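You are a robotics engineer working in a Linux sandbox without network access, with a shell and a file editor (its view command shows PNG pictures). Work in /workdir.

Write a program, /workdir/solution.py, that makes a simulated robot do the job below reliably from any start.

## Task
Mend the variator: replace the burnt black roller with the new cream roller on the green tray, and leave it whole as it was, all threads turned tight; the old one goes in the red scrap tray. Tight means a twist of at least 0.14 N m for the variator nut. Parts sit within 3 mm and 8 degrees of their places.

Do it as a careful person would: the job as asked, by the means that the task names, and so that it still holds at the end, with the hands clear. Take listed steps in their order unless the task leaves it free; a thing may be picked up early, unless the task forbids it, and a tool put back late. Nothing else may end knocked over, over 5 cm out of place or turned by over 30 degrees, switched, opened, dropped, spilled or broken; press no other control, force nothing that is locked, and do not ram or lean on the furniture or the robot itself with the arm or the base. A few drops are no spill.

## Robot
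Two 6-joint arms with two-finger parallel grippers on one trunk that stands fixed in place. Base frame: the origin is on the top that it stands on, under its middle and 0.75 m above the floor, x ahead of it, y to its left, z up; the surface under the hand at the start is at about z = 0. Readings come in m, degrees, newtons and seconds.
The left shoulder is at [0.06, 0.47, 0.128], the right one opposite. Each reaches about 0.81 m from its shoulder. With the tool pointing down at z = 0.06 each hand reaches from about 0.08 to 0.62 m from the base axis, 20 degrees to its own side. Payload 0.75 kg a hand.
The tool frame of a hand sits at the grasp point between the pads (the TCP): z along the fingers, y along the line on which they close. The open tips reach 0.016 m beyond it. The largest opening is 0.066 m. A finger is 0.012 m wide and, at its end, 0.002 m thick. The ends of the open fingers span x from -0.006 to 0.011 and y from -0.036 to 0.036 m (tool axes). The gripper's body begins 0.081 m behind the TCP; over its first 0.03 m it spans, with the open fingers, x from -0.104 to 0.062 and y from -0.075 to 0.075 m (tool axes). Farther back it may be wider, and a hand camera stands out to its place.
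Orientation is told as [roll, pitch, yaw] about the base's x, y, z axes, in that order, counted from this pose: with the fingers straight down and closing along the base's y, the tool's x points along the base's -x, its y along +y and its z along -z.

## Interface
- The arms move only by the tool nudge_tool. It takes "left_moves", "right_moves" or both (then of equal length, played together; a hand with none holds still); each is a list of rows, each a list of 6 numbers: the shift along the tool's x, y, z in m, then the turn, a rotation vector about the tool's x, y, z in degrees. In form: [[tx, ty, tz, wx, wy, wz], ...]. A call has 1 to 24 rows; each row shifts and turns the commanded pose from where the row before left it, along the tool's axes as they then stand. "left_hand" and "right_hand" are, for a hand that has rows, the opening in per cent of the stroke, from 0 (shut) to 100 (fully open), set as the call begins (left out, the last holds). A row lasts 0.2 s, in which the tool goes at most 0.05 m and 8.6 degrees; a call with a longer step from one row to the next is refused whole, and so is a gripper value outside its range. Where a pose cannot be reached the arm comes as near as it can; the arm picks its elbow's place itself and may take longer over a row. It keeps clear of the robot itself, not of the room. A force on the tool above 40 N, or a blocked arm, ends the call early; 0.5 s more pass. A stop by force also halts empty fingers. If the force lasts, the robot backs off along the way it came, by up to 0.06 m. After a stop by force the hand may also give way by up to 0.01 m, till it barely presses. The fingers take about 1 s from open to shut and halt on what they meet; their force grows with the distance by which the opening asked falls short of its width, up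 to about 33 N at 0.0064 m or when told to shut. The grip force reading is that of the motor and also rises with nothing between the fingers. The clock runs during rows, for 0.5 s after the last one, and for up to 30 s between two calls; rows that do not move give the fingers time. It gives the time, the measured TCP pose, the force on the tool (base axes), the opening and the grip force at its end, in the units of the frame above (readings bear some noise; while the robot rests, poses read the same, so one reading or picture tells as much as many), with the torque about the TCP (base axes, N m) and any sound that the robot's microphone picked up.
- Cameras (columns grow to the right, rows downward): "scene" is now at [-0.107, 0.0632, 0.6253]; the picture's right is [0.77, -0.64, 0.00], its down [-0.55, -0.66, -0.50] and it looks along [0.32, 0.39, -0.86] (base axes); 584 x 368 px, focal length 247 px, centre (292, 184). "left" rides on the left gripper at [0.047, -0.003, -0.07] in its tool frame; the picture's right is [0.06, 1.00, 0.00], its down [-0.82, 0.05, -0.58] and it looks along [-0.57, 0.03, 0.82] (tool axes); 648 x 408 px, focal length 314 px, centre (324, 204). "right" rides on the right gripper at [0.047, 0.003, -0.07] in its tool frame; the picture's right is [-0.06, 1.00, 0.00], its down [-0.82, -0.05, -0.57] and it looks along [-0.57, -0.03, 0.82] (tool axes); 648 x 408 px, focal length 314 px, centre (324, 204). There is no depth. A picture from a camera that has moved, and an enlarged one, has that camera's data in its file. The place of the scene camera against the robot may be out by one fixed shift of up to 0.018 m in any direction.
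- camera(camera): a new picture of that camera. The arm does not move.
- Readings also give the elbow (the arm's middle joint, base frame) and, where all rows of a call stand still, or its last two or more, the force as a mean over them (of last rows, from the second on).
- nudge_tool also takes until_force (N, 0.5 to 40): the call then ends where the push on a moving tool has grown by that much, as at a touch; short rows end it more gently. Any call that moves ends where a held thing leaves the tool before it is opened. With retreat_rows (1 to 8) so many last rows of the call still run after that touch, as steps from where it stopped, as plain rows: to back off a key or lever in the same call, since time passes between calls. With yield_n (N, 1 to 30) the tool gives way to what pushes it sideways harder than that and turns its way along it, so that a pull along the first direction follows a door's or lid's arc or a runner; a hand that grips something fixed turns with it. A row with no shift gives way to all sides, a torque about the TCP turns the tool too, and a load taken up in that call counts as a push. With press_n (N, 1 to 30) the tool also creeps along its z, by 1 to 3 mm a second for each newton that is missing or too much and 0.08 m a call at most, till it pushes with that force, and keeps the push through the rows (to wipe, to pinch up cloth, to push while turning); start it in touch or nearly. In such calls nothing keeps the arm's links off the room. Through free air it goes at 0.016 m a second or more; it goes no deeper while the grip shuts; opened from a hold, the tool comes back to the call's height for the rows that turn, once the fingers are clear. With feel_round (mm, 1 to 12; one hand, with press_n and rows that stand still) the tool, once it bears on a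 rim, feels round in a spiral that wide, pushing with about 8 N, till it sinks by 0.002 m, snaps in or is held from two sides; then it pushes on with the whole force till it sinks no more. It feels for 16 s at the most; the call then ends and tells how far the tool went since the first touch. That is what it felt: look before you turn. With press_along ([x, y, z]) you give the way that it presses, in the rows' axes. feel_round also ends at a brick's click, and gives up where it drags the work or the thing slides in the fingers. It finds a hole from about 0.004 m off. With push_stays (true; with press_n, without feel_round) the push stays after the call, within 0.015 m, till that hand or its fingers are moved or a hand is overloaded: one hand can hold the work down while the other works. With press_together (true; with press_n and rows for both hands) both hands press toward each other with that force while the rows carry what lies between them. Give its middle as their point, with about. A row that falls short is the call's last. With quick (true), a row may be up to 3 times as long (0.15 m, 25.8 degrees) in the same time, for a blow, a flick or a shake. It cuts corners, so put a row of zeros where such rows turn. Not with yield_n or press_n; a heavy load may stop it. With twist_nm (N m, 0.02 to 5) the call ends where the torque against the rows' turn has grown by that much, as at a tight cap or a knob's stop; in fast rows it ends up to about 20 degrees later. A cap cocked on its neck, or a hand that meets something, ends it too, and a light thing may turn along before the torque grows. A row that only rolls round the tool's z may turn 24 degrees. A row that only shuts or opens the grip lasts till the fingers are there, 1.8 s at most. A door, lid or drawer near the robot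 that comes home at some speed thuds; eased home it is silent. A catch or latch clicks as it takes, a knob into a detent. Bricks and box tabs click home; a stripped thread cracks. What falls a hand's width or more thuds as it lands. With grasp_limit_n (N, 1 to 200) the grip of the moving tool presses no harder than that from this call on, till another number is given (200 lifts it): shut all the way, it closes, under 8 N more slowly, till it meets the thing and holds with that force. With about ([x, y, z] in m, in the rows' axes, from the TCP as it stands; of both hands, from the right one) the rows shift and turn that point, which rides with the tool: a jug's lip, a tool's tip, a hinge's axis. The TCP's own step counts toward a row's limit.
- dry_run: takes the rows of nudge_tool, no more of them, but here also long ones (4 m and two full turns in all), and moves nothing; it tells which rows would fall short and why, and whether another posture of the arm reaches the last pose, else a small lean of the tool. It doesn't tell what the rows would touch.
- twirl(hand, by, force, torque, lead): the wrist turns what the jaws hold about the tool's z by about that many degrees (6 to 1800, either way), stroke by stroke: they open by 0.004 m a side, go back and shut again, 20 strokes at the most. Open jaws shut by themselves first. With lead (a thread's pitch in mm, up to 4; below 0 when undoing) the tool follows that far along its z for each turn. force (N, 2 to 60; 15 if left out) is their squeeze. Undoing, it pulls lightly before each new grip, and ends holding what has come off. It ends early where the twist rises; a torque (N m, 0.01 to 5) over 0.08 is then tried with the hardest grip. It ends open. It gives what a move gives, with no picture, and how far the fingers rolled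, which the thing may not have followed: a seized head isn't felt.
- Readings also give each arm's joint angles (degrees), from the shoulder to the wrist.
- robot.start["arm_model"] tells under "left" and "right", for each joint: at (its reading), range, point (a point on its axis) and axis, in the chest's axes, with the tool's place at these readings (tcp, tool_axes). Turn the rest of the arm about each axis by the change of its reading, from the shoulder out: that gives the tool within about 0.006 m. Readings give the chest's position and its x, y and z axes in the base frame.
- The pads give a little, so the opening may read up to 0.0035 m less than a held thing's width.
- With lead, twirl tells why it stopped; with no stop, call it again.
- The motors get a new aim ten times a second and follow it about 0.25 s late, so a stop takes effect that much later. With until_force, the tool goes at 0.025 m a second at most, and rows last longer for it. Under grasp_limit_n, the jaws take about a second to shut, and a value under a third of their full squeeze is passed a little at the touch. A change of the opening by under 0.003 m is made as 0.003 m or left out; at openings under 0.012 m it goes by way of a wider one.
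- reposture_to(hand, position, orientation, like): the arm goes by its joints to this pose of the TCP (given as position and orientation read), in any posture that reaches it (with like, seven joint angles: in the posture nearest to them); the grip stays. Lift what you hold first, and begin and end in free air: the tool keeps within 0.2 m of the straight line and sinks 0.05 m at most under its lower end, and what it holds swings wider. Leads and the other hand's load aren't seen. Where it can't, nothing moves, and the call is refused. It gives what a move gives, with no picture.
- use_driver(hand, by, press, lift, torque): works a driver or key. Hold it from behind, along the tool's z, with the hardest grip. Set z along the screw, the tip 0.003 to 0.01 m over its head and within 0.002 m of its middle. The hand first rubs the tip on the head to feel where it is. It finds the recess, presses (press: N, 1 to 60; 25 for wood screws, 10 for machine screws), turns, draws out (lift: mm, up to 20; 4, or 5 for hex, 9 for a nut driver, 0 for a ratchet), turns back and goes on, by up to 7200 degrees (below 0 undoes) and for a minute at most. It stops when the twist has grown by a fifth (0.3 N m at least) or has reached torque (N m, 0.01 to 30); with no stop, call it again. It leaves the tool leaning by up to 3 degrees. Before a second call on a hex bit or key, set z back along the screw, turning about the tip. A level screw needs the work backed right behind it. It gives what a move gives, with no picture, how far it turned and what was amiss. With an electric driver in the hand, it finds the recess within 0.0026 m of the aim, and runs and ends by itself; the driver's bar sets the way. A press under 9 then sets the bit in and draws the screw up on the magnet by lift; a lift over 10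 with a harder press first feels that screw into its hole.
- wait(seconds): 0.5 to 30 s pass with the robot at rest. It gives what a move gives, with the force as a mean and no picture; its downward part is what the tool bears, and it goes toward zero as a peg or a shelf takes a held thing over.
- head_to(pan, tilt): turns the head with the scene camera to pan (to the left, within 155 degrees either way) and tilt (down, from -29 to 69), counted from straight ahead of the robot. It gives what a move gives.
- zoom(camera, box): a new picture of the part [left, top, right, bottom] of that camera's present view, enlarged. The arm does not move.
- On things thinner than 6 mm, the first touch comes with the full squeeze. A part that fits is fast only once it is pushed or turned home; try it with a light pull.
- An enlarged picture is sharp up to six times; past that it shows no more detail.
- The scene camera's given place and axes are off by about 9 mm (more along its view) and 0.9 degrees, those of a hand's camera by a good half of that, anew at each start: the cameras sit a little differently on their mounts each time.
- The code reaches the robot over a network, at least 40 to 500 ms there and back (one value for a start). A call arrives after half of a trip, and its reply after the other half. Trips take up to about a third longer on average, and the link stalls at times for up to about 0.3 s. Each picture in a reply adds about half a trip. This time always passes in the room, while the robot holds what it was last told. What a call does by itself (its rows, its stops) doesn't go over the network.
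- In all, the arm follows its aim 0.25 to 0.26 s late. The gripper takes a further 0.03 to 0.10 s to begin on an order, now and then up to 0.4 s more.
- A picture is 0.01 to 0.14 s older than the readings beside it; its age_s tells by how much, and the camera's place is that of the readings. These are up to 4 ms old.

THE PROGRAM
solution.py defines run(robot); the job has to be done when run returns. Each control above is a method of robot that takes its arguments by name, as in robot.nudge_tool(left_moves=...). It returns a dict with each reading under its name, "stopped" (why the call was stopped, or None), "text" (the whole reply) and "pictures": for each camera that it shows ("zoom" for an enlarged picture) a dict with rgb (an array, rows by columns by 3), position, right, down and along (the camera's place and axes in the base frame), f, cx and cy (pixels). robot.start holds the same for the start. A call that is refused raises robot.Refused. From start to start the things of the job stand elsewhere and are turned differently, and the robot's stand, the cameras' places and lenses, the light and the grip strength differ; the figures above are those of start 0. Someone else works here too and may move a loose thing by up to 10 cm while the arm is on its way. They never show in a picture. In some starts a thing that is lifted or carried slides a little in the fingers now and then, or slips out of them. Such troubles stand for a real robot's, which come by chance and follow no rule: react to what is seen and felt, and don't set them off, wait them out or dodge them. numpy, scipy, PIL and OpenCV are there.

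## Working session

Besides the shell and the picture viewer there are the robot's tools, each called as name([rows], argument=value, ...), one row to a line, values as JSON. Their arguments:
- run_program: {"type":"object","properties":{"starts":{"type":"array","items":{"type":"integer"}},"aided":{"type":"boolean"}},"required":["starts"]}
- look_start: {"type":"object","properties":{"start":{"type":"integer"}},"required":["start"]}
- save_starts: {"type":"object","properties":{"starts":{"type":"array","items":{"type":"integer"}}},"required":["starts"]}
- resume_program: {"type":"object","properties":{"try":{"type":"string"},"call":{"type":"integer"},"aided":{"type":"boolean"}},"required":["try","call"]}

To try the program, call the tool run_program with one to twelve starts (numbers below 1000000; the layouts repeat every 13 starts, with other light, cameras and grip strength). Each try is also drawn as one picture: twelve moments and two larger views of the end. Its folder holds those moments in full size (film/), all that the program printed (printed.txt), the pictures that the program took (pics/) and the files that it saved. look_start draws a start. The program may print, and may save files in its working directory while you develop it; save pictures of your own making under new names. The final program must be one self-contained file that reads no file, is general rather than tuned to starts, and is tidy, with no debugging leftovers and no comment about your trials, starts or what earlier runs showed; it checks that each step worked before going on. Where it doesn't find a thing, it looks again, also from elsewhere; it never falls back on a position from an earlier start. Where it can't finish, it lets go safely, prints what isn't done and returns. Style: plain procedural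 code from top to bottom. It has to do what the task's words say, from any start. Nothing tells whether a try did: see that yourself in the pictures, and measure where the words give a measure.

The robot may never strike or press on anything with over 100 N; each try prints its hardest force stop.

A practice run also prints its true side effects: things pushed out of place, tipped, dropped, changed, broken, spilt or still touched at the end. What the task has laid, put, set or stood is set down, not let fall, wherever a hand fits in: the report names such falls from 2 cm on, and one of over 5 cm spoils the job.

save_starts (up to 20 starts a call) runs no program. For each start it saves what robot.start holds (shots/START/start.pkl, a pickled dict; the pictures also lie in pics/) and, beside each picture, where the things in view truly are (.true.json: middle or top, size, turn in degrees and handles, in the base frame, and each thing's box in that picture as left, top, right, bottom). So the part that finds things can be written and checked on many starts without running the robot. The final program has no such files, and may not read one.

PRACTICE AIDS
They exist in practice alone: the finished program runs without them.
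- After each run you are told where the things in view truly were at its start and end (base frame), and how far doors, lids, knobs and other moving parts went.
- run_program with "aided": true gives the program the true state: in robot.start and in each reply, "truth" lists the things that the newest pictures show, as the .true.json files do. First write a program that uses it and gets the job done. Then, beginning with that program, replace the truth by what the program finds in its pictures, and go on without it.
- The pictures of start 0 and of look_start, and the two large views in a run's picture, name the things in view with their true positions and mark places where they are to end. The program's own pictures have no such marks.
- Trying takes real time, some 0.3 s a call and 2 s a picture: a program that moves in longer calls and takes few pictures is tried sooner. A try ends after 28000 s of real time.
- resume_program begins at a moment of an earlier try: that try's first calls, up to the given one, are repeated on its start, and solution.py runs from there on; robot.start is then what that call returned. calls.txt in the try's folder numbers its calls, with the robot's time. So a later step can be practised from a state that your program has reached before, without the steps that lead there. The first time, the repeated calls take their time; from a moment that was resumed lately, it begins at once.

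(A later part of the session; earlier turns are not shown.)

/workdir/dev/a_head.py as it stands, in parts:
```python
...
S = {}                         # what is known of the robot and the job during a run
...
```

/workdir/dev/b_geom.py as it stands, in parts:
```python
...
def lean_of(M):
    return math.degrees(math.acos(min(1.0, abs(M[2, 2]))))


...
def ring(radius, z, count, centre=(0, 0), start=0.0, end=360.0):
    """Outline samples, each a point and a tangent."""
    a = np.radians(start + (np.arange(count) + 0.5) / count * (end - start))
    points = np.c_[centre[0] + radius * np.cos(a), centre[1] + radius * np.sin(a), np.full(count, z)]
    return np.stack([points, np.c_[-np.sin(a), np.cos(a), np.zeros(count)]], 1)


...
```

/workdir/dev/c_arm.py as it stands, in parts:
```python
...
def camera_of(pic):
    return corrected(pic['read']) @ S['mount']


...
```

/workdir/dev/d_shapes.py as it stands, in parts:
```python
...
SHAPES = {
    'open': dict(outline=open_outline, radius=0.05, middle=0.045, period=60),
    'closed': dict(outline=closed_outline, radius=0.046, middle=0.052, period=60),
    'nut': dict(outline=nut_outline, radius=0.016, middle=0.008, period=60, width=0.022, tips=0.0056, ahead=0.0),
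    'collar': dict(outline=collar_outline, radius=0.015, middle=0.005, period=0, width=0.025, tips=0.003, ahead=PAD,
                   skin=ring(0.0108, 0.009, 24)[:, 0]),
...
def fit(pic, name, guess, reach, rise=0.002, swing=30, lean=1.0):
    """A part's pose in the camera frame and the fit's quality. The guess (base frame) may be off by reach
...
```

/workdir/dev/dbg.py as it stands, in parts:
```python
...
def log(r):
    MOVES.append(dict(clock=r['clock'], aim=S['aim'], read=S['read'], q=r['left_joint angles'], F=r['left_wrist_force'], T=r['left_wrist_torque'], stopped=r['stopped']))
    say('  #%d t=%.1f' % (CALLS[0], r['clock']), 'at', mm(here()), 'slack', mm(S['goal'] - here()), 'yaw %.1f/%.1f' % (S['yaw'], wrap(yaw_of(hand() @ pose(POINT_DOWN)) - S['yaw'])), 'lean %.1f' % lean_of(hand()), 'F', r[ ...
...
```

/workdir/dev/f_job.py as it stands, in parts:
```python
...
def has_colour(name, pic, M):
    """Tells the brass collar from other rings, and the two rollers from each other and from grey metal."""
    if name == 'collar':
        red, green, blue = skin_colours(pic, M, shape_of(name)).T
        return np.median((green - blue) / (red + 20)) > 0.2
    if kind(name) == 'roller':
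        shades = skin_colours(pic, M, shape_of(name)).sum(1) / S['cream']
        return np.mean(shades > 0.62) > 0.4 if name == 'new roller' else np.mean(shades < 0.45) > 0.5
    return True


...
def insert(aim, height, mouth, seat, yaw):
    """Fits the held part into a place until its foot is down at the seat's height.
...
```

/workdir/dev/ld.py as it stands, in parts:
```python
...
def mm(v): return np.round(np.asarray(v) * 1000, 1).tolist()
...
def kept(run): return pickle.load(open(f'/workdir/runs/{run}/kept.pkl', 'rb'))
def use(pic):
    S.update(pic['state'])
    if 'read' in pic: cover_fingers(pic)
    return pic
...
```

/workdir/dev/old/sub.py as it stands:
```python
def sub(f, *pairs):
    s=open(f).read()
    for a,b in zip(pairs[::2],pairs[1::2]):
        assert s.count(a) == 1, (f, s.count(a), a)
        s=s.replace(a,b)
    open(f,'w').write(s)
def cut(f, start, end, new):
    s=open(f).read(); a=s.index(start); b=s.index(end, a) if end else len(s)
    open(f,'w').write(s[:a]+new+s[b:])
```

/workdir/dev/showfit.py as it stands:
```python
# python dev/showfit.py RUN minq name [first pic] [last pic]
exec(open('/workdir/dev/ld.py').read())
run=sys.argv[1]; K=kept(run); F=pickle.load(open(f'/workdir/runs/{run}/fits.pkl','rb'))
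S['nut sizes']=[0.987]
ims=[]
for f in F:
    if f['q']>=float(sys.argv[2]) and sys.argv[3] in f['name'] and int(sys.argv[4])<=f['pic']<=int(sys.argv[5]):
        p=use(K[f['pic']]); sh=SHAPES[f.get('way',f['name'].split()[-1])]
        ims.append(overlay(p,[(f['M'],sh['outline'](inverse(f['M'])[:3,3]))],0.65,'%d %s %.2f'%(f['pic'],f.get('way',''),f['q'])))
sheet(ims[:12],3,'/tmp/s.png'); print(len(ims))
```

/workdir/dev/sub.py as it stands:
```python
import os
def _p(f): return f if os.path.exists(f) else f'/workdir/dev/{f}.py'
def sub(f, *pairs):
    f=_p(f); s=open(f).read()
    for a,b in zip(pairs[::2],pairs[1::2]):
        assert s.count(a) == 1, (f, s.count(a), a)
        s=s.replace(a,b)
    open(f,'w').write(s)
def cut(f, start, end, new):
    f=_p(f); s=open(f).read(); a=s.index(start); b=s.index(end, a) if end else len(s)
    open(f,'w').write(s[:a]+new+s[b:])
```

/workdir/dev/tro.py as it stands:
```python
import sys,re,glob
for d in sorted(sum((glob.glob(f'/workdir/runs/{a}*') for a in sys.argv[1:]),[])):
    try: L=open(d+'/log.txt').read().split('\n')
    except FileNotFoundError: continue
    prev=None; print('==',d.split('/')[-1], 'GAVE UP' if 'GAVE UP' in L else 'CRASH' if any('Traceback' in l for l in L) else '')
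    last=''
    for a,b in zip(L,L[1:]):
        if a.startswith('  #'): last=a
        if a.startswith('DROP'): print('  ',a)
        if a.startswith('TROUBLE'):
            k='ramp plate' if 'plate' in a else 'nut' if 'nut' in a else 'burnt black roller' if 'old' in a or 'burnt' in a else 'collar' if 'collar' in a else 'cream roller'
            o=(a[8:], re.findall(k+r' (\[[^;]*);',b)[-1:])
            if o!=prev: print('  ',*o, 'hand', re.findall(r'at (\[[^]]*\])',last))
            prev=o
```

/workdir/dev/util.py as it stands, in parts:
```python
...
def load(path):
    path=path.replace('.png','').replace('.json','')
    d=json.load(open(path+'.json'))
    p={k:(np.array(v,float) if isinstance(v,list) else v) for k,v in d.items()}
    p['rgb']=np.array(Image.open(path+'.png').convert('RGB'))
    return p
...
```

```bash
cd /workdir && python - <<'E'
import sys; sys.path.insert(0,'dev')
from sub import *
sub('f_job', """        return np.mean(shades > 0.62) > 0.4 if name == 'new roller' else np.mean(shades < 0.45) > 0.5
""", """        return np.mean(shades > 0.65) > 0.4 if name == 'new roller' else np.mean(shades < 0.65) > 0.6
""")
E
python dev/tro.py 041_start68; grep -n -E "MARK|TROUBLE|DROP|FOUND|MATCH|FIT plate|IN HAND" runs/041_start68/log.txt | sed -n 1,140p | cut -c1-190
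```

```text
== 041_start68 GAVE UP
   DROP nut [104.7, 240.3, 72.3] axis [157.3, 279.1, 0.0]
   take off the nut the nut slipped out of the fingers ['[43.0, 201.0, 7.0] 8.0 0'] hand ['[61.6, 206.9, 63.6]']
   DROP new roller [164.3, 193.5, 70.4] axis [159.3, 279.8, 0.0]
   fit the new roller the new roller slipped out of the fingers ['[178.0, 129.0, 12.0] -69.0 0'] hand ['[125.0, 271.1, 99.4]']
   DROP new roller [134.5, 128.7, 42.0] axis [159.3, 279.8, 0.0]
   fit the new roller the new roller slipped out of the fingers ['[262.0, 17.0, 10.0] 155.0 90'] hand ['[41.1, 141.4, 62.5]']
   DROP new roller [122.9, 269.8, 66.6] axis [158.1, 279.4, 0.0]
   fit the new roller the new roller slipped out of the fingers ['[125.0, 263.0, 40.0] 19.0 90'] hand ['[125.2, 271.2, 83.4]']
   DROP plate [206.9, 336.5, 102.6] axis [157.5, 279.7, 0.0]
   put on the ramp plate the plate slipped out of the fingers ['[229.0, 354.0, 28.0] -80.0 24'] hand ['[156.5, 281.9, 132.4]']
   put on the ramp plate the plate is nowhere to be seen ['[248.0, 378.0, 7.0] -135.0 0'] hand ['[49.3, 128.3, 169.9]']
   put on the ramp plate the plate is not made out between the fingers ['[240.0, 387.0, 30.0] 58.0 1'] hand ['[235.1, 387.1, 44.5]']
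   put on the ramp plate the plate is not where it was ['[247.0, 384.0, 7.0] -168.0 0'] hand ['[245.3, 382.0, 38.3]']
   DROP plate [242.7, 386.5, 62.7] axis [157.7, 279.5, 0.0]
   put on the ramp plate the plate slipped out of the fingers ['[241.0, 386.0, 7.0] -15.0 0'] hand ['[246.3, 384.6, 89.8]']
   put on the ramp plate the plate is not where it was ['[241.0, 386.0, 7.0] -15.0 0'] hand ['[239.6, 384.0, 38.2]']
1:MARK find the variator 0
20:MARK take off the nut 12
145:IN HAND nut [0.8, 1.1, 19.6] -> [-0.3, 0.3, 21.6] lean 1.5
147:DROP nut [104.7, 240.3, 72.3] axis [157.3, 279.1, 0.0]
150:TROUBLE take off the nut the nut slipped out of the fingers
154:MARK take off the nut!0 107
187:MATCH nut nut [43.0, 210.5, -1.9] yaw 5 margin 0.28
192:FOUND nut nut [44.8, 210.8, -1.5] yaw 5 margin 0.27
195:MARK take off the collar 125
213:IN HAND collar [2.8, -0.3, 18.7] -> [3.0, 0.0, 17.8] lean 0.5
228:MARK take off the ramp plate 149
246:  FIT plate [154.7, 286.0, 95.2] off [-0.2, 0.4, -0.1] yaw 16.4 lean 0.9 q 0.61
247:IN HAND plate [3.5, -0.2, 20.3] -> [3.9, 0.0, 20.3] lean 0.6
261:  FIT plate [254.7, 374.6, 0.5] off [-0.8, -1.6, 0.5] yaw 53.8 lean 0.2 q 0.62
263:MARK put the burnt roller in the scrap tray 175
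294:IN HAND old roller [3.7, -0.5, 28.5] -> [2.2, -0.2, 29.1] lean 1.0
314:MARK fit the new roller 214
340:IN HAND new roller [3.9, -0.4, 28.0] -> [3.3, -0.0, 27.9] lean 0.6
342:DROP new roller [164.3, 193.5, 70.4] axis [159.3, 279.8, 0.0]
345:TROUBLE fit the new roller the new roller slipped out of the fingers
349:MARK fit the new roller!0 238
391:MATCH new roller roller [131.9, 271.0, 43.6] yaw 105 margin 0.06
396:FOUND new roller roller [126.2, 271.4, 35.8] yaw 106 margin -0.55
398:MATCH new roller roller on end [110.6, 264.9, 27.8] yaw 0 margin -0.32
399:MATCH new roller roller steep [53.3, 216.6, 9.0] yaw -8 margin -0.48
439:MATCH new roller roller [215.5, 298.2, -2.8] yaw 106 margin -0.13
440:MATCH new roller roller steep [212.0, 296.8, 3.2] yaw 180 margin -0.18
441:MATCH new roller roller aslant [150.4, 314.3, 32.8] yaw 150 margin -0.30
481:MATCH new roller roller on end [170.8, 133.4, 5.9] yaw 0 margin 0.16
486:FOUND new roller roller on end [178.7, 135.9, 5.1] yaw 0 margin 0.13
503:DROP new roller [134.5, 128.7, 42.0] axis [159.3, 279.8, 0.0]
506:TROUBLE fit the new roller the new roller slipped out of the fingers
510:MARK fit the new roller!1 308
552:MATCH new roller roller aslant [-54.5, 129.0, -6.1] yaw -2 margin 0.02
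557:FOUND new roller roller aslant [-59.5, 122.9, -8.6] yaw -9 margin -0.27
559:MATCH new roller roller aslant [-53.7, 107.2, -2.9] yaw -12 margin -0.06
560:MATCH new roller roller [-52.0, 125.2, -3.4] yaw -3 margin -0.18
599:MATCH new roller roller aslant [156.9, 226.1, 23.5] yaw 28 margin -0.18
600:MATCH new roller roller on end [147.5, 222.9, 37.6] yaw 0 margin -0.35
601:MATCH new roller roller steep [154.5, 224.6, 25.1] yaw -86 margin -0.48
641:MATCH new roller roller aslant [-51.8, 107.1, -1.2] yaw -7 margin 0.06
646:FOUND new roller roller aslant [-60.6, 105.9, -8.4] yaw -6 margin -0.31
648:MATCH new roller roller aslant [-44.4, 127.8, 8.6] yaw -7 margin 0.00
652:FOUND new roller roller aslant [-55.7, 124.2, 10.0] yaw -11 margin -0.30
654:MATCH new roller roller [-46.3, 125.4, 3.5] yaw -4 margin -0.16
693:MATCH new roller roller aslant [117.8, 262.7, 31.8] yaw -86 margin -0.08
694:MATCH new roller roller on end [138.2, 238.4, 26.7] yaw -0 margin -0.38
695:MATCH new roller roller on end [135.6, 266.6, 29.7] yaw 0 margin -0.41
735:MATCH new roller roller aslant [-48.3, 331.4, -2.7] yaw 1 margin 0.17
740:FOUND new roller roller aslant [-54.9, 330.7, -1.3] yaw 7 margin -0.32
742:MATCH new roller roller aslant [-54.7, 217.9, -2.5] yaw -6 margin 0.03
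746:FOUND new roller roller aslant [-64.5, 216.0, -6.3] yaw -19 margin -0.32
748:MATCH new roller roller [-48.7, 329.5, -6.2] yaw -4 margin -0.17
787:MATCH new roller roller [216.2, 304.4, -8.1] yaw 105 margin -0.16
788:MATCH new roller roller steep [179.2, 328.7, -8.4] yaw -92 margin -0.17
789:MATCH new roller roller aslant [179.1, 331.5, -3.5] yaw -103 margin -0.24
829:MATCH new roller roller [256.3, 22.3, 3.5] yaw 151 margin 0.15
834:FOUND new roller roller [262.4, 23.2, 1.9] yaw 152 margin 0.31
852:IN HAND new roller [3.0, -0.4, 26.4] -> [1.8, 0.2, 27.2] lean 2.1
857:DROP new roller [122.9, 269.8, 66.6] axis [158.1, 279.4, 0.0]
860:TROUBLE fit the new roller the new roller slipped out of the fingers
864:MARK fit the new roller!2 447
906:MATCH new roller roller [123.9, 268.2, 30.7] yaw 16 margin 0.30
910:FOUND new roller roller [124.8, 268.9, 30.2] yaw 16 margin 0.31
930:IN HAND new roller [3.6, -0.4, 28.5] -> [3.2, 0.5, 29.4] lean 1.4
938:IN HAND new roller [3.2, 0.5, 29.4] -> [3.2, -0.1, 29.6] lean 0.8
964:MARK put on the ramp plate 499
976:  FIT plate [254.8, 374.8, -0.3] off [0.1, 0.1, -0.8] yaw 53.6 lean 0.6 q 0.60
979:  FIT plate [255.5, 375.6, -0.3] off [0.8, 0.9, 0.0] yaw 53.9 lean 0.5 q 0.60
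988:  FIT plate [249.6, 379.3, 23.2] off [0.3, 0.7, 0.7] yaw 54.2 lean 0.8 q 0.73
989:IN HAND plate [4.0, -1.0, 20.7] -> [3.9, 0.1, 20.3] lean 1.0
991:DROP plate [206.9, 336.5, 102.6] axis [157.5, 279.7, 0.0]
994:TROUBLE put on the ramp plate the plate slipped out of the fingers
998:MARK put on the ramp plate!0 523
1006:  FIT plate [159.9, 281.1, 59.4] off [0.4, 0.4, 1.4] yaw 40.7 lean 0.3 q 0.45
1009:  FIT plate [158.9, 353.0, 4.2] off [2.9, 3.6, 4.2] yaw 12.1 lean 1.1 q 0.13
1012:  FIT plate [74.6, 320.4, 5.8] off [-1.4, 5.0, 5.8] yaw 19.9 lean 0.7 q 0.14
1015:  FIT plate [160.4, 348.9, 2.3] off [0.4, -0.5, 2.3] yaw -120.2 lean 1.8 q 0.19
1018:  FIT plate [74.7, 278.4, -5.7] off [-5.3, -3.0, -5.7] yaw -12.3 lean 2.2 q 0.11
1021:  FIT plate [76.0, 264.8, -2.2] off [-2.0, -0.6, -2.2] yaw 12.1 lean 2.8 q 0.12
1024:  FIT plate [173.6, 340.1, 12.2] off [7.6, -1.3, 12.2] yaw -61.3 lean 2.7 q 0.24
1027:  FIT plate [159.5, 347.9, 5.1] off [3.5, -3.5, 5.1] yaw 177.0 lean 0.5 q 0.19
1030:  FIT plate [86.1, 284.0, 7.2] off [4.1, 2.6, 7.2] yaw -17.8 lean 1.8 q 0.10
1033:  FIT plate [171.8, 341.3, 6.2] off [5.8, 1.9, 6.2] yaw -99.6 lean 3.1 q 0.27
1036:  FIT plate [55.5, 223.5, 1.7] off [1.5, 0.1, 1.7] yaw 152.8 lean 1.8 q 0.10
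1039:  FIT plate [151.2, 348.9, -10.3] off [-0.8, -2.5, -10.3] yaw 179.2 lean 1.2 q 0.17
1040:MATCH plate plate [159.9, 281.1, 59.4] yaw 41 margin -0.10
1041:MATCH plate plate steep [170.8, 339.9, 6.2] yaw -100 margin -0.28
1042:MATCH plate plate aslant [173.2, 339.1, 12.1] yaw -61 margin -0.31
1048:  FIT plate [152.0, 277.0, 59.4] off [-3.6, -0.6, 9.4] yaw 41.4 lean 1.0 q 0.40
1051:  FIT plate [114.9, 342.9, 0.2] off [0.4, 0.0, 0.2] yaw 25.6 lean 1.8 q 0.12
1054:  FIT plate [154.3, 350.5, 5.5] off [-0.2, -0.4, 5.5] yaw 10.7 lean 1.9 q 0.13
1057:  FIT plate [234.1, 360.3, 6.6] off [-2.4, -2.6, 6.6] yaw 35.0 lean 2.6 q 0.20
1060:  FIT plate [227.2, 359.3, -8.5] off [0.7, 6.4, -8.5] yaw 35.2 lean 4.1 q 0.16
1063:  FIT plate [94.4, 321.1, -6.4] off [1.9, 6.2, -6.4] yaw -56.4 lean 1.9 q 0.20
1066:  FIT plate [229.4, 354.7, 4.5] off [-3.1, -4.2, 4.5] yaw 47.9 lean 4.9 q 0.34
1069:  FIT plate [225.2, 349.5, 2.5] off [0.7, 0.6, 2.5] yaw 61.0 lean 1.5 q 0.23
1072:  FIT plate [93.4, 315.5, 6.8] off [2.9, -3.4, 6.8] yaw 2.7 lean 1.2 q 0.19
1075:  FIT plate [230.5, 356.0, -1.9] off [2.0, 1.1, -1.9] yaw 47.3 lean 0.7 q 0.79
1078:  FIT plate [92.1, 318.1, 2.3] off [-2.4, 1.2, 2.3] yaw 31.0 lean 0.6 q 0.18
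1081:  FIT plate [204.3, 163.6, -0.0] off [-2.2, -1.3, -0.0] yaw -151.1 lean 0.2 q 0.15
1082:MATCH plate plate steep [230.3, 355.7, -1.9] yaw 47 margin 0.24
1085:  FIT plate [226.2, 356.9, -1.3] off [-4.1, 1.2, 0.6] yaw 52.8 lean 2.3 q 0.75
1086:FOUND plate plate steep [227.0, 355.9, -1.3] yaw 53 margin 0.20
1090:  FIT plate [227.8, 357.1, -1.3] off [0.8, 1.2, -0.0] yaw 50.3 lean 1.1 q 0.75
1093:  FIT plate [228.2, 357.8, -1.2] off [0.3, 1.3, 0.2] yaw 50.0 lean 1.1 q 0.72
1103:  FIT plate [223.4, 360.6, 22.6] off [-0.1, 1.3, 0.2] yaw 49.2 lean 1.8 q 0.61
1104:IN HAND plate [3.3, 0.3, 43.1] -> [1.9, 0.1, 43.0] lean 1.1
1139:  FIT plate [245.8, 375.5, 0.3] off [-0.4, 0.1, 0.3] yaw 41.9 lean 0.4 q 0.64
1142:  FIT plate [157.8, 284.9, 48.9] off [0.2, 4.2, -3.1] yaw 54.9 lean 0.1 q 0.31
1145:  FIT plate [243.2, 265.0, -3.9] off [1.0, -0.4, -3.9] yaw -7.3 lean 1.6 q 0.14
1148:  FIT plate [243.6, 375.6, -7.1] off [-2.6, -1.8, -7.1] yaw 177.8 lean 7.8 q 0.65
1151:  FIT plate [272.5, 261.2, 8.7] off [2.3, 1.8, 8.7] yaw 50.9 lean 2.7 q 0.21
1154:  FIT plate [231.1, 262.3, 1.8] off [0.9, 0.9, 1.8] yaw 144.3 lean 2.1 q 0.13
1157:  FIT plate [248.4, 380.2, -10.6] off [-1.8, 0.8, -10.6] yaw 69.4 lean 3.0 q 0.30
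1160:  FIT plate [271.4, 259.5, 0.9] off [1.2, 0.1, 0.9] yaw 179.7 lean 1.2 q 0.21
1163:  FIT plate [274.0, 264.7, 8.0] off [-4.2, -6.7, 8.0] yaw -95.8 lean 1.5 q 0.22
1166:  FIT plate [271.6, 261.6, -4.6] off [1.4, -3.8, -4.6] yaw 75.6 lean 2.4 q 0.23
1169:  FIT plate [249.9, 382.0, 4.6] off [-0.3, 0.6, 4.6] yaw 61.7 lean 0.8 q 0.19
1172:  FIT plate [314.6, 255.9, 0.4] off [0.4, -3.5, 0.4] yaw -82.1 lean 0.7 q 0.23
1173:MATCH plate plate [245.8, 375.5, 0.3] yaw 42 margin 0.09
1177:  FIT plate [245.8, 376.6, 0.4] off [0.0, 1.1, 0.0] yaw 42.3 lean 0.5 q 0.48
1178:FOUND plate plate [245.8, 376.6, 0.4] yaw 42 margin -0.07
1180:MATCH plate plate askew [245.8, 375.7, -7.3] yaw 178 margin -0.06
1181:MATCH plate plate [157.8, 284.9, 48.9] yaw 55 margin -0.24
1187:  FIT plate [244.2, 375.7, 0.5] off [-1.4, 1.0, 0.5] yaw 41.9 lean 0.9 q 0.50
1190:  FIT plate [386.9, 325.3, -7.4] off [3.3, 2.6, -7.4] yaw 35.0 lean 0.6 q 0.09
1193:  FIT plate [214.2, 456.7, 0.4] off [0.6, 0.0, 0.4] yaw 29.8 lean 0.3 q 0.09
1196:  FIT plate [243.8, 377.0, -3.7] off [0.2, 2.3, -3.7] yaw 122.1 lean 6.3 q 0.59
1199:  FIT plate [185.1, 462.3, -0.5] off [1.5, 1.6, -0.5] yaw 35.9 lean 1.4 q 0.12
1202:  FIT plate [181.5, 370.4, 0.6] off [-0.1, -0.3, 0.6] yaw -69.7 lean 0.4 q 0.13
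1205:  FIT plate [246.3, 381.2, -7.2] off [2.7, 8.5, -7.2] yaw 87.9 lean 6.9 q 0.32
1208:  FIT plate [211.9, 455.3, 1.0] off [0.3, 0.6, 1.0] yaw 144.2 lean 0.7 q 0.11
1211:  FIT plate [185.2, 460.0, 4.0] off [-0.4, -0.7, 4.0] yaw -94.1 lean 1.2 q 0.14
1214:  FIT plate [244.4, 371.6, -2.3] off [0.8, 0.9, -2.3] yaw 59.6 lean 1.6 q 0.18
1217:  FIT plate [257.0, 367.9, 4.7] off [1.4, -4.8, 4.7] yaw 11.6 lean 4.7 q 0.28
1220:  FIT plate [186.2, 459.7, -2.7] off [0.6, 1.0, -2.7] yaw -102.2 lean 0.5 q 0.13
1221:MATCH plate plate [244.2, 375.7, 0.5] yaw 42 margin -0.05
1222:MATCH plate plate askew [244.8, 375.5, -3.8] yaw 122 margin -0.05
1223:MATCH plate plate steep [254.5, 367.5, 4.6] yaw 12 margin -0.30
```

```bash
cd /workdir && grep -n -B1 -E "FIT plate" runs/041_start68/log.txt | awk '/PIC/{p=$3} /FIT/{print p, $0}' | awk '$NF>=0.4' | cut -c1-150 | tail -50
```

```text
468 1863:  FIT plate [241.7, 380.6, -7.2] off [-2.3, -2.4, -7.2] yaw -172.1 lean 8.0 q 0.70
477 1892:  FIT plate [243.5, 382.6, 0.1] off [-0.3, 1.7, -0.4] yaw 54.9 lean 0.4 q 0.52
478 1899:  FIT plate [241.8, 381.0, -7.1] off [-2.1, -0.1, 0.3] yaw -172.3 lean 8.1 q 0.76
479 1904:  FIT plate [241.9, 383.2, -7.5] off [-2.1, 1.7, -0.2] yaw -172.4 lean 8.0 q 0.68
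480 1907:  FIT plate [242.2, 383.9, -7.4] off [-2.0, 0.3, 0.3] yaw -172.4 lean 7.8 q 0.68
487 1966:  FIT plate [245.6, 379.4, 0.3] off [-0.3, 0.4, 0.3] yaw 47.2 lean 0.6 q 0.62
490 1975:  FIT plate [244.9, 381.3, -4.2] off [-1.0, 0.3, -4.2] yaw 133.9 lean 5.5 q 0.50
499 2004:  FIT plate [245.2, 380.9, -0.2] off [-0.3, 1.5, -0.5] yaw 47.5 lean 0.6 q 0.49
501 2014:  FIT plate [244.0, 379.6, 0.2] off [-1.1, 0.8, 0.2] yaw 47.1 lean 0.9 q 0.49
504 2023:  FIT plate [243.6, 381.6, -7.1] off [0.5, 2.8, -7.1] yaw 107.9 lean 7.3 q 0.66
513 2051:  FIT plate [244.3, 382.3, -7.1] off [-0.1, 2.6, 0.1] yaw 107.7 lean 7.3 q 0.65
515 2061:  FIT plate [246.2, 380.0, 0.2] off [-0.1, 0.4, 0.2] yaw 47.2 lean 0.7 q 0.64
518 2070:  FIT plate [244.2, 379.0, -7.1] off [-2.1, -2.6, -7.1] yaw -155.7 lean 8.2 q 0.72
527 2099:  FIT plate [245.3, 380.9, 0.0] off [-0.8, 0.9, -0.2] yaw 47.5 lean 0.5 q 0.48
528 2106:  FIT plate [243.7, 378.9, -7.3] off [-2.5, -1.3, -0.0] yaw -155.8 lean 8.2 q 0.73
531 2118:  FIT plate [243.6, 381.0, -7.7] off [-2.2, 1.0, -0.2] yaw -153.8 lean 8.1 q 0.68
532 2121:  FIT plate [243.8, 381.7, -7.2] off [-1.8, -0.4, 0.6] yaw -159.3 lean 7.9 q 0.70
533 2130:  FIT plate [237.8, 384.3, 15.0] off [-2.2, -0.8, 0.5] yaw -159.0 lean 9.0 q 0.64
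535 2164:  FIT plate [244.5, 379.5, 0.4] off [-0.4, 0.7, 0.4] yaw 20.2 lean 0.3 q 0.62
538 2173:  FIT plate [242.3, 380.2, -7.3] off [-2.6, -0.6, -7.3] yaw 166.0 lean 8.0 q 0.72
547 2202:  FIT plate [244.4, 381.1, 0.3] off [-0.1, 1.6, -0.1] yaw 20.5 lean 0.7 q 0.54
548 2209:  FIT plate [242.5, 380.2, -7.1] off [-2.0, 0.5, 0.4] yaw 170.2 lean 8.2 q 0.75
549 2214:  FIT plate [242.8, 380.7, -7.3] off [-2.1, 0.7, -0.1] yaw -166.7 lean 8.2 q 0.72
550 2217:  FIT plate [243.2, 381.5, -6.9] off [-1.8, 0.3, 0.7] yaw -163.1 lean 7.9 q 0.68
551 2226:  FIT plate [236.5, 383.9, 15.9] off [-2.2, -0.8, -0.3] yaw -162.8 lean 6.8 q 0.46
552 2230:  FIT plate [236.6, 383.9, 16.4] off [-2.1, -0.9, 0.2] yaw -162.9 lean 8.7 q 0.61
554 2264:  FIT plate [245.1, 382.3, 0.2] off [-1.0, 0.4, 0.2] yaw 8.7 lean 0.1 q 0.62
557 2273:  FIT plate [243.0, 382.3, -7.3] off [-3.1, -1.6, -7.3] yaw 178.0 lean 8.0 q 0.72
566 2302:  FIT plate [244.7, 383.6, 0.1] off [-0.4, 1.3, -0.1] yaw 9.1 lean 0.6 q 0.53
567 2309:  FIT plate [242.8, 382.3, -7.1] off [-2.5, -0.1, 0.3] yaw 177.9 lean 8.2 q 0.74
568 2314:  FIT plate [243.5, 384.0, -7.5] off [-1.7, 1.6, -0.2] yaw 177.9 lean 8.1 q 0.71
569 2317:  FIT plate [243.7, 384.7, -7.2] off [-2.2, 0.7, 0.4] yaw 177.9 lean 5.6 q 0.43
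573 2329:  FIT plate [245.3, 381.8, 0.1] off [-0.2, 0.0, 0.1] yaw 8.7 lean 0.2 q 0.61
576 2338:  FIT plate [242.9, 381.9, -7.1] off [-2.6, -1.9, -7.1] yaw -174.0 lean 8.1 q 0.73
585 2367:  FIT plate [245.0, 383.3, 0.1] off [-0.3, 1.5, -0.0] yaw 9.0 lean 0.4 q 0.53
586 2374:  FIT plate [242.9, 382.2, -7.1] off [-2.3, -0.1, 0.2] yaw 177.1 lean 8.1 q 0.76
587 2379:  FIT plate [243.8, 382.9, -7.2] off [-1.4, 0.7, 0.0] yaw -159.9 lean 8.2 q 0.72
588 2382:  FIT plate [244.0, 384.0, -7.0] off [-2.0, 0.3, 0.4] yaw -159.9 lean 7.9 q 0.71
589 2391:  FIT plate [237.7, 386.5, 14.9] off [-2.5, -0.5, 0.0] yaw -159.9 lean 7.6 q 0.40
590 2395:  FIT plate [237.7, 386.5, 15.4] off [-2.4, -0.6, 0.5] yaw -159.9 lean 9.0 q 0.62
594 2413:  FIT plate [239.0, 384.3, 0.5] off [1.0, 0.6, 0.5] yaw 41.6 lean 0.5 q 0.64
597 2422:  FIT plate [236.9, 384.3, -7.1] off [-3.1, -1.4, -7.1] yaw -180.0 lean 8.1 q 0.70
606 2451:  FIT plate [239.1, 385.1, 0.3] off [0.1, 0.8, -0.1] yaw 41.8 lean 0.6 q 0.51
607 2458:  FIT plate [236.8, 384.2, -6.9] off [-2.4, -0.3, 0.3] yaw 179.9 lean 8.1 q 0.75
608 2463:  FIT plate [237.2, 385.5, -7.3] off [-2.0, 1.1, -0.3] yaw 179.8 lean 8.1 q 0.71
613 2478:  FIT plate [239.0, 384.0, 0.3] off [-0.3, 0.5, 0.3] yaw 41.6 lean 0.4 q 0.62
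616 2487:  FIT plate [237.2, 383.7, -7.0] off [-2.1, -1.8, -7.0] yaw -170.0 lean 8.1 q 0.70
625 2516:  FIT plate [239.1, 385.3, 0.1] off [0.1, 1.3, -0.3] yaw 41.8 lean 0.7 q 0.54
626 2523:  FIT plate [236.8, 384.4, -7.1] off [-2.6, 0.1, 0.1] yaw -176.6 lean 8.1 q 0.72
627 2528:  FIT plate [237.4, 385.3, -7.0] off [-1.7, 0.6, 0.2] yaw -176.7 lean 8.1 q 0.73
```

```bash
cd /workdir && python dev/showfit.py 041_start68 0.47 plate 585 627
```

```text
15
```

View /tmp/s.png

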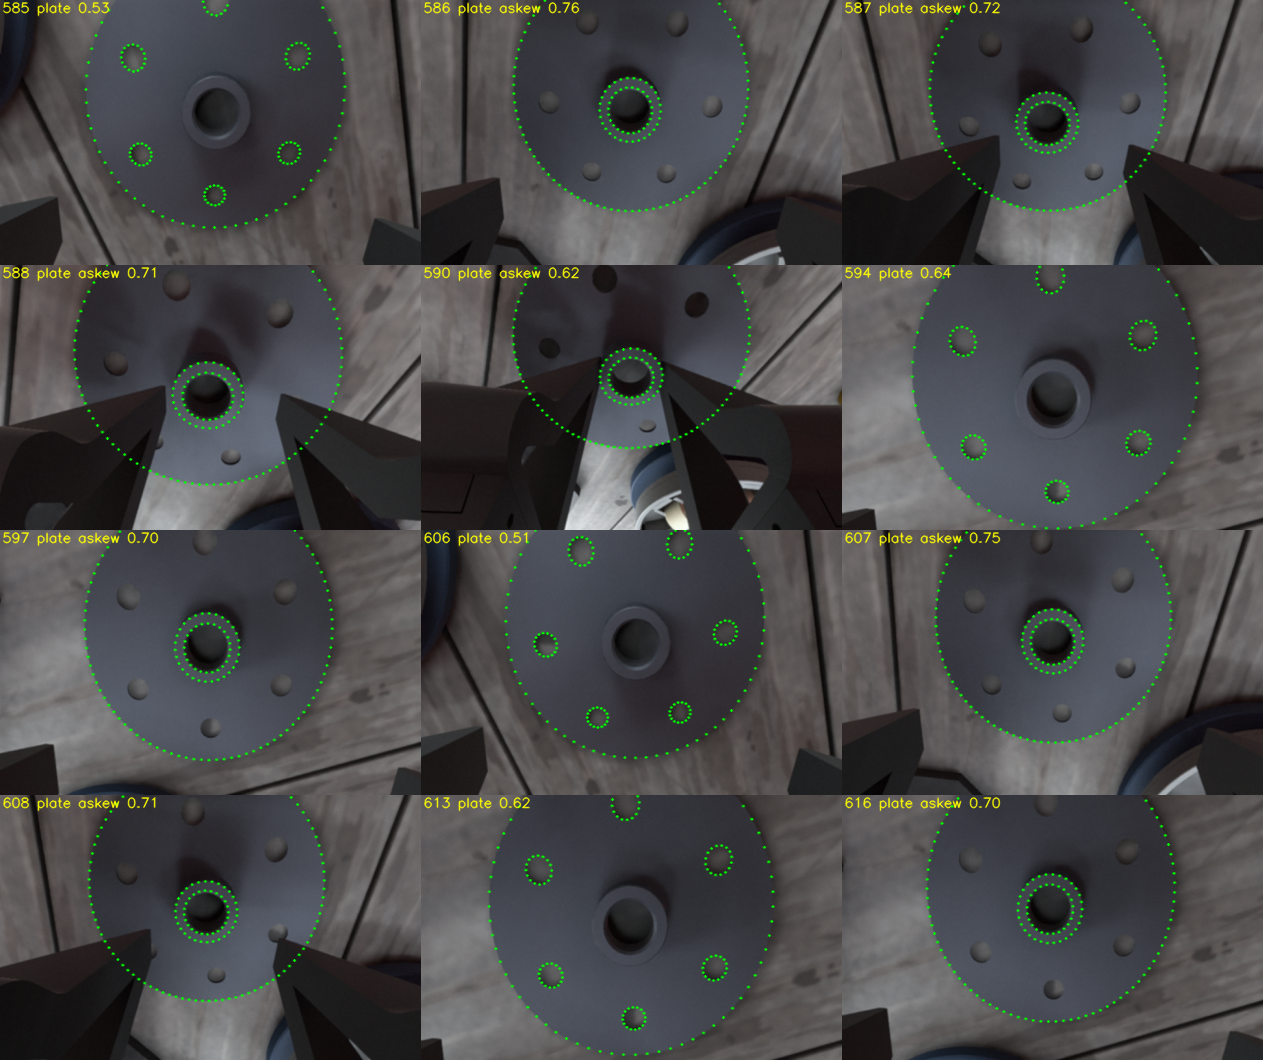

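```bash
cd /workdir && ls runs | tr '\n' ' ' | cut -c1-3000; cat > dev/t21.py <<'E'
import re,glob,sys,collections,numpy as np
st=collections.defaultdict(list)
for d in sorted(sum((glob.glob(f'/workdir/runs/{a}*') for a in sys.argv[1:]),[])):
    try: L=open(d+'/log.txt').read().split('\n')
    except FileNotFoundError: continue
    per=collections.defaultdict(list)
    for i,l in enumerate(L):
        m=re.match(r'  FIT (.*?) \[.* q ([\d.]+)',l)
        if m and not any('CANDIDATE' in x for x in L[max(0,i-3):i]) and not any(x.startswith('FOUND') for x in L[i+1:i+2]):
            per[m[1]].append(float(m[2]))
        m=re.match(r'NUT .* q ([\d.]+)',l)
        if m: per['nut top'].append(float(m[1]))
    print(d.split('/')[-1], *['%s %.2f/%.2f'%(k[:7],min(v),np.median(v)) for k,v in sorted(per.items())])
E
python dev/t21.py 03[0-9] 041 | cut -c1-200
```

```text
002_start0 003_start0 004_start0 004_start1 004_start2 004_start3 004_start4 004_start8 005_start0 006_start1 007_start0 008_start0 009_start0 010_start0 011_start0 012_start0 013_start0 013_start1 014_start0 017_start1 017_start8 018_start2 019_start1 019_start3 019_start7 019_start8 020_start1 021_start1 021_start10 021_start11 021_start12 021_start2 021_start3 021_start4 021_start5 021_start6 021_start9 022_start9 023_start9 024_start9 025_start11 025_start12 025_start6 025_start7 026_start7 027_start11 028_start13 028_start14 028_start15 028_start16 028_start17 028_start18 028_start19 028_start20 029_start21 029_start22 029_start23 029_start24 029_start25 029_start26 029_start27 029_start28 029_start29 029_start30 029_start31 029_start32 030_start31 031_start31 032_start25 033_start25 034_start33 034_start34 034_start35 034_start36 034_start37 034_start38 034_start39 034_start40 034_start41 034_start42 034_start43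 034_start44 035_start45 035_start46 035_start47 035_start48 035_start49 035_start50 035_start51 035_start52 036_start45 037_start46 038_start53 038_start54 038_start55 038_start56 038_start57 038_start58 038_start59 038_start60 038_start61 038_start62 039_start57 040_start61 041_start63 041_start64 041_start65 041_start66 041_start67 041_start68 041_start69 041_start70 041_start71 041_start72 
030_start31 nut 0.40/0.49
031_start31 closed 0.75/0.81 collar 0.65/0.77 new rol 0.59/0.78 nut 0.48/0.69 nut top 0.78/0.84 old rol 0.70/0.72 open 0.72/0.81 plate 0.69/0.76
032_start25 new rol 0.65/0.76 old rol 0.68/0.73 open 0.72/0.78 plate 0.26/0.29
033_start25 closed 0.69/0.79 collar 0.01/0.77 new rol 0.67/0.77 nut 0.69/0.70 nut top 0.77/0.83 old rol 0.74/0.75 open 0.73/0.78 plate 0.68/0.71
034_start33 closed 0.74/0.88 collar 0.74/0.76 nut 0.61/0.71 nut top 0.78/0.82 old rol 0.00/0.00 open 0.67/0.79 plate 0.61/0.71
034_start34 closed 0.76/0.89 collar 0.72/0.76 nut 0.62/0.72 nut top 0.77/0.81 old rol 0.62/0.75 open 0.72/0.86 plate 0.67/0.72
034_start35 closed 0.72/0.89 collar 0.82/0.83 nut 0.62/0.71 nut top 0.83/0.83 old rol 0.58/0.78 open 0.54/0.81 plate 0.72/0.72
034_start36 closed 0.74/0.81 collar 0.65/0.82 new rol 0.63/0.79 nut 0.63/0.67 nut top 0.68/0.84 old rol 0.47/0.64 open 0.74/0.78 plate 0.64/0.74
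034_start37 closed 0.71/0.86 collar 0.74/0.82 new rol 0.68/0.78 nut 0.63/0.75 nut top 0.78/0.85 old rol 0.65/0.70 open 0.74/0.82 plate 0.71/0.78
034_start38 closed 0.73/0.85 collar 0.70/0.83 new rol 0.65/0.79 nut 0.67/0.71 nut top 0.72/0.81 old rol 0.72/0.74 open 0.71/0.82 plate 0.76/0.81
034_start39 closed 0.74/0.84 collar 0.83/0.84 nut 0.63/0.71 nut top 0.80/0.84 old rol 0.07/0.75 open 0.80/0.87 plate 0.76/0.80
034_start40 closed 0.71/0.83 collar 0.67/0.81 new rol 0.40/0.76 nut 0.61/0.74 nut top 0.75/0.85 old rol 0.71/0.71 open 0.76/0.84 plate 0.70/0.74
034_start41 closed 0.73/0.84 collar 0.72/0.84 new rol 0.68/0.79 nut 0.63/0.75 nut top 0.77/0.85 old rol 0.70/0.74 open 0.78/0.84 plate 0.74/0.79
034_start42 closed 0.70/0.83 collar 0.63/0.72 new rol 0.68/0.76 nut 0.59/0.68 nut top 0.72/0.83 old rol 0.62/0.63 open 0.70/0.74 plate 0.66/0.74
034_start43 closed 0.68/0.85 collar 0.72/0.80 new rol 0.51/0.78 nut 0.60/0.72 nut top 0.77/0.83 old rol 0.71/0.75 open 0.70/0.81 plate 0.73/0.81
034_start44 closed 0.78/0.91 collar 0.79/0.82 new rol 0.72/0.80 nut 0.67/0.72 nut top 0.80/0.84 old rol 0.74/0.75 open 0.73/0.83 plate 0.49/0.55
035_start45 closed 0.72/0.85 collar 0.80/0.82 new rol 0.54/0.69 nut 0.60/0.67 nut top 0.78/0.84 old rol 0.67/0.74 open 0.72/0.80 plate 0.72/0.75
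035_start46 closed 0.76/0.91 collar 0.81/0.82 new rol 0.16/0.63 nut 0.58/0.70 nut top 0.82/0.83 old rol 0.73/0.77 open 0.75/0.81 plate 0.71/0.75
035_start47 closed 0.77/0.89 collar 0.77/0.82 new rol 0.40/0.77 nut 0.81/0.81 nut top 0.73/0.78 old rol 0.66/0.76 open 0.71/0.84 plate 0.78/0.79
035_start48 closed 0.78/0.85 collar 0.72/0.75 new rol 0.51/0.54 nut 0.52/0.61 nut top 0.80/0.84 old rol 0.67/0.78 open 0.39/0.69 plate 0.68/0.69
035_start49 closed 0.73/0.90 collar 0.79/0.80 new rol 0.52/0.77 nut 0.61/0.69 nut top 0.82/0.83 old rol 0.73/0.76 open 0.64/0.78 plate 0.69/0.70
035_start50 closed 0.79/0.88 collar 0.82/0.82 new rol 0.35/0.70 nut 0.68/0.75 nut top 0.74/0.80 old rol 0.63/0.77 open 0.70/0.81 plate 0.69/0.73
035_start51 closed 0.75/0.87 collar 0.73/0.77 new rol 0.14/0.57 nut 0.68/0.72 nut top 0.71/0.81 old rol 0.54/0.63 open 0.75/0.75 plate 0.63/0.68
035_start52 closed 0.72/0.82 collar 0.74/0.79 new rol 0.21/0.52 nut 0.58/0.64 nut top 0.71/0.81 old rol 0.57/0.67 open 0.64/0.76 plate 0.61/0.69
036_start45 closed 0.69/0.82 collar 0.66/0.84 new rol 0.14/0.75 nut 0.68/0.72 nut top 0.73/0.84 old rol 0.83/0.83 open 0.73/0.79 plate 0.70/0.73
037_start46 closed 0.69/0.85 collar 0.70/0.83 new rol 0.59/0.70 nut 0.63/0.76 nut top 0.80/0.84 old rol 0.86/0.86 open 0.75/0.79 plate 0.70/0.75
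038_start53 closed 0.64/0.86 collar 0.63/0.79 new rol 0.78/0.81 nut 0.54/0.70 nut top 0.75/0.82 old rol 0.62/0.86 open 0.70/0.74 plate 0.59/0.69
038_start54 closed 0.69/0.85 collar 0.70/0.82 new rol 0.80/0.85 nut 0.57/0.72 nut top 0.74/0.84 old rol 0.76/0.81 open 0.72/0.81 plate 0.70/0.76
038_start55 closed 0.74/0.85 collar 0.68/0.81 new rol 0.41/0.78 nut 0.63/0.72 nut top 0.63/0.84 old rol 0.78/0.83 open 0.73/0.80 plate 0.70/0.74
038_start56 closed 0.65/0.86 collar 0.69/0.82 new rol 0.80/0.84 nut 0.62/0.68 nut top 0.80/0.85 old rol 0.59/0.63 open 0.72/0.82 plate 0.69/0.71
038_start57 closed 0.87/0.91 nut 0.61/0.65 nut top 0.82/0.84
038_start58 closed 0.69/0.85 collar 0.66/0.79 new rol 0.72/0.85 nut 0.58/0.78 nut top 0.77/0.84 old rol 0.60/0.71 open 0.71/0.80 plate 0.69/0.75
038_start59 closed 0.74/0.87 collar 0.84/0.85 nut 0.59/0.69 nut top 0.82/0.84 old rol 0.64/0.68 open 0.79/0.83 plate 0.67/0.74
038_start60 closed 0.65/0.80 collar 0.70/0.78 new rol 0.73/0.79 nut 0.60/0.73 nut top 0.65/0.83 old rol 0.58/0.86 open 0.70/0.77 plate 0.63/0.70
038_start61 closed 0.71/0.84 collar 0.82/0.84 new rol 0.75/0.76 nut 0.61/0.69 nut top 0.82/0.83 old rol 0.71/0.78 open 0.70/0.79 plate 0.68/0.75
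038_start62 closed 0.62/0.77 collar 0.70/0.81 new rol 0.62/0.79 nut 0.69/0.75 nut top 0.70/0.84 old rol 0.66/0.86 open 0.66/0.79 plate 0.59/0.71
039_start57 closed 0.70/0.82 collar 0.68/0.81 new rol 0.78/0.86 nut 0.52/0.67 nut top 0.80/0.86 old rol 0.76/0.86 open 0.74/0.80 plate 0.73/0.76
041_start63 closed 0.70/0.83 collar 0.65/0.77 new rol 0.80/0.86 nut 0.68/0.70 nut top 0.73/0.81 old rol 0.30/0.69 open 0.76/0.82 plate 0.12/0.77
041_start64 closed 0.74/0.85 collar 0.76/0.79 new rol 0.58/0.79 nut 0.69/0.74 nut top 0.74/0.82 old rol 0.70/0.76 open 0.76/0.79 plate 0.64/0.64
041_start65 closed 0.69/0.83 collar 0.69/0.81 new rol 0.80/0.86 nut 0.66/0.69 nut top 0.72/0.83 old rol 0.40/0.80 open 0.72/0.80 plate 0.70/0.74
041_start66 closed 0.75/0.88 collar 0.80/0.82 nut 0.62/0.62 nut top 0.82/0.83 old rol 0.76/0.76 open 0.79/0.81 plate 0.69/0.73
041_start67 closed 0.72/0.85 collar 0.67/0.81 new rol 0.75/0.82 nut 0.56/0.78 nut top 0.68/0.83 old rol 0.69/0.83 open 0.73/0.80 plate 0.72/0.78
041_start68 closed 0.71/0.86 collar 0.70/0.72 new rol 0.67/0.80 nut 0.65/0.65 nut top 0.70/0.81 old rol 0.57/0.70 open 0.65/0.73 plate 0.25/0.62
041_start69 closed 0.62/0.85 collar 0.67/0.82 new rol 0.56/0.80 nut 0.61/0.70 nut top 0.78/0.83 old rol 0.67/0.84 open 0.74/0.79 plate 0.69/0.77
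041_start70 closed 0.64/0.85 collar 0.71/0.84 new rol 0.46/0.84 nut 0.64/0.68 nut top 0.73/0.80 old rol 0.75/0.80 open 0.72/0.80 plate 0.70/0.77
041_start71 closed 0.67/0.84 collar 0.71/0.85 new rol 0.53/0.76 nut 0.66/0.70 nut top 0.72/0.83 old rol 0.74/0.76 open 0.69/0.77 plate 0.73/0.74
041_start72 closed 0.73/0.89 collar 0.71/0.85 new rol 0.75/0.82 nut 0.64/0.74 nut top 0.79/0.84 old rol 0.23/0.80 open 0.74/0.83 plate 0.69/0.76
```

```bash
cd /workdir && cat > dev/t22.py <<'E'
exec(open('/workdir/dev/ld.py').read())
S['nut sizes']=[0.987]; S['lies']={}
old=SHAPES['plate']['outline']
def new(eye): return np.concatenate([old(eye), ring(0.0135, 0.014, 36), ring(0.0097, 0.014, 28)])
for run in ['041_start68','034_start44','038_start53','041_start67','041_start64','038_start62']:
    K=kept(run); F=pickle.load(open(f'/workdir/runs/{run}/fits.pkl','rb'))
    n=0
    for f in F:
        if f['name']=='plate' and f.get('way','plate')=='plate' and f['q']>0.46 and n<9:
            n+=1
            p=use(K[f['pic']]); out=[]
            for o in (old,new):
                SHAPES['plate']['outline']=o
                M,q=fit(p,'plate',f['guess'],0.005,0.004,10,2.0)
                out.append((M,q))
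            W=[camera_of(p)@M for M,q in out]
            print(run,f['pic'],'q %.2f -> %.2f'%(out[0][1],out[1][1]),'d',mm(W[1][:3,3]-W[0][:3,3]),'lean %.1f %.1f'%(lean_of(W[0]),lean_of(W[1])),'z',mm(W[0][2,3]))
E
python dev/t22.py
```

```text
041_start68 34 q 0.60 -> 0.62 d [0.1, -0.1, 0.1] lean 0.9 1.3 z 95.2
041_start68 35 q 0.62 -> 0.62 d [0.1, 0.1, 0.1] lean 0.2 0.5 z 0.5
041_start68 222 q 0.60 -> 0.64 d [0.1, 0.1, 0.1] lean 0.6 0.1 z -0.3
041_start68 223 q 0.60 -> 0.60 d [0.1, 0.0, 0.1] lean 0.6 0.2 z -0.3
041_start68 224 q 0.73 -> 0.74 d [0.0, 0.0, 0.1] lean 0.8 0.9 z 23.2
041_start68 258 q 0.64 -> 0.65 d [0.0, 0.1, -0.2] lean 0.4 0.7 z 0.4
041_start68 270 q 0.48 -> 0.55 d [-0.0, 0.1, 0.3] lean 0.5 0.6 z 0.3
041_start68 272 q 0.51 -> 0.54 d [0.2, -0.0, -0.1] lean 0.9 0.7 z 0.6
041_start68 285 q 0.63 -> 0.67 d [0.1, 0.1, -0.2] lean 0.5 0.7 z 0.1
034_start44 22 q 0.71 -> 0.71 d [-0.1, -0.0, 0.0] lean 1.6 1.4 z 94.6
034_start44 23 q 0.75 -> 0.78 d [0.0, 0.0, 0.1] lean 0.2 0.3 z 0.7
034_start44 42 q 0.75 -> 0.77 d [-0.0, 0.0, 0.1] lean 0.3 0.2 z 0.1
034_start44 43 q 0.72 -> 0.73 d [0.0, 0.0, 0.1] lean 0.3 0.2 z 0.0
034_start44 44 q 0.77 -> 0.79 d [0.1, -0.0, 0.1] lean 0.6 0.7 z 18.4
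034_start44 48 q 0.37 -> 0.35 d [-0.1, -0.0, 0.3] lean 0.5 1.2 z 48.5
034_start44 60 q 0.42 -> 0.30 d [0.7, 0.5, -0.7] lean 0.8 1.8 z 54.5
034_start44 61 q 0.39 -> 0.36 d [-2.1, -0.6, 2.5] lean 2.4 0.4 z 49.0
034_start44 67 q 0.42 -> 0.32 d [0.5, 0.2, -0.3] lean 0.5 1.3 z 54.7
038_start53 22 q 0.70 -> 0.64 d [0.1, 0.0, 0.1] lean 1.3 1.6 z 91.8
038_start53 23 q 0.70 -> 0.68 d [0.1, 0.0, 0.2] lean 0.4 0.4 z 0.4
038_start53 62 q 0.68 -> 0.65 d [0.1, 0.0, 0.1] lean 0.5 0.0 z 0.1
038_start53 63 q 0.69 -> 0.65 d [0.1, 0.1, 0.1] lean 0.4 0.1 z -0.1
038_start53 64 q 0.76 -> 0.71 d [0.1, 0.0, 0.1] lean 0.8 1.0 z 25.3
038_start53 65 q 0.60 -> 0.65 d [0.1, -0.1, 0.2] lean 0.6 0.3 z 98.8
038_start53 66 q 0.74 -> 0.68 d [0.0, 0.0, 0.0] lean 0.4 0.0 z 49.7
041_start67 35 q 0.71 -> 0.72 d [0.1, -0.1, 0.1] lean 1.1 1.3 z 92.5
041_start67 36 q 0.84 -> 0.83 d [0.1, 0.0, 0.1] lean 0.4 0.6 z 0.1
041_start67 176 q 0.84 -> 0.86 d [0.1, 0.0, 0.1] lean 0.2 0.1 z -1.6
041_start67 177 q 0.76 -> 0.78 d [0.1, 0.0, 0.1] lean 0.2 0.3 z -0.7
041_start67 178 q 0.77 -> 0.74 d [-0.0, -0.0, 0.1] lean 0.9 1.0 z 23.3
041_start67 179 q 0.76 -> 0.78 d [0.0, -0.0, 0.1] lean 0.5 0.5 z 99.5
041_start67 183 q 0.86 -> 0.83 d [0.0, 0.0, -0.1] lean 0.4 0.2 z 50.1
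041_start67 195 q 0.80 -> 0.79 d [0.0, 0.1, 0.1] lean 0.5 0.1 z 49.8
041_start67 196 q 0.80 -> 0.77 d [0.1, 0.1, 0.1] lean 0.5 0.1 z 50.1
041_start64 22 q 0.65 -> 0.60 d [0.2, -0.0, 0.1] lean 1.3 1.5 z 93.8
041_start64 23 q 0.64 -> 0.64 d [0.1, -0.0, 0.1] lean 0.2 0.5 z -0.3
038_start62 41 q 0.88 -> 0.83 d [0.0, 0.0, -0.1] lean 0.3 0.4 z 49.8
038_start62 53 q 0.73 -> 0.70 d [0.1, 0.1, 0.0] lean 0.3 0.1 z 49.9
038_start62 54 q 0.78 -> 0.73 d [0.1, 0.1, -0.0] lean 0.3 0.1 z 49.9
038_start62 55 q 0.71 -> 0.67 d [0.0, 0.0, -0.0] lean 0.1 0.1 z 49.9
038_start62 56 q 0.68 -> 0.72 d [0.1, 0.0, 0.1] lean 1.2 1.2 z 96.3
038_start62 77 q 0.71 -> 0.75 d [0.0, 0.1, -0.0] lean 0.5 0.7 z 0.8
038_start62 89 q 0.70 -> 0.74 d [0.1, -0.0, 0.0] lean 0.7 0.6 z 0.8
038_start62 90 q 0.70 -> 0.74 d [0.1, -0.0, 0.1] lean 0.7 0.7 z 0.8
038_start62 91 q 0.75 -> 0.75 d [0.1, 0.0, 0.0] lean 0.6 0.7 z 1.1
```

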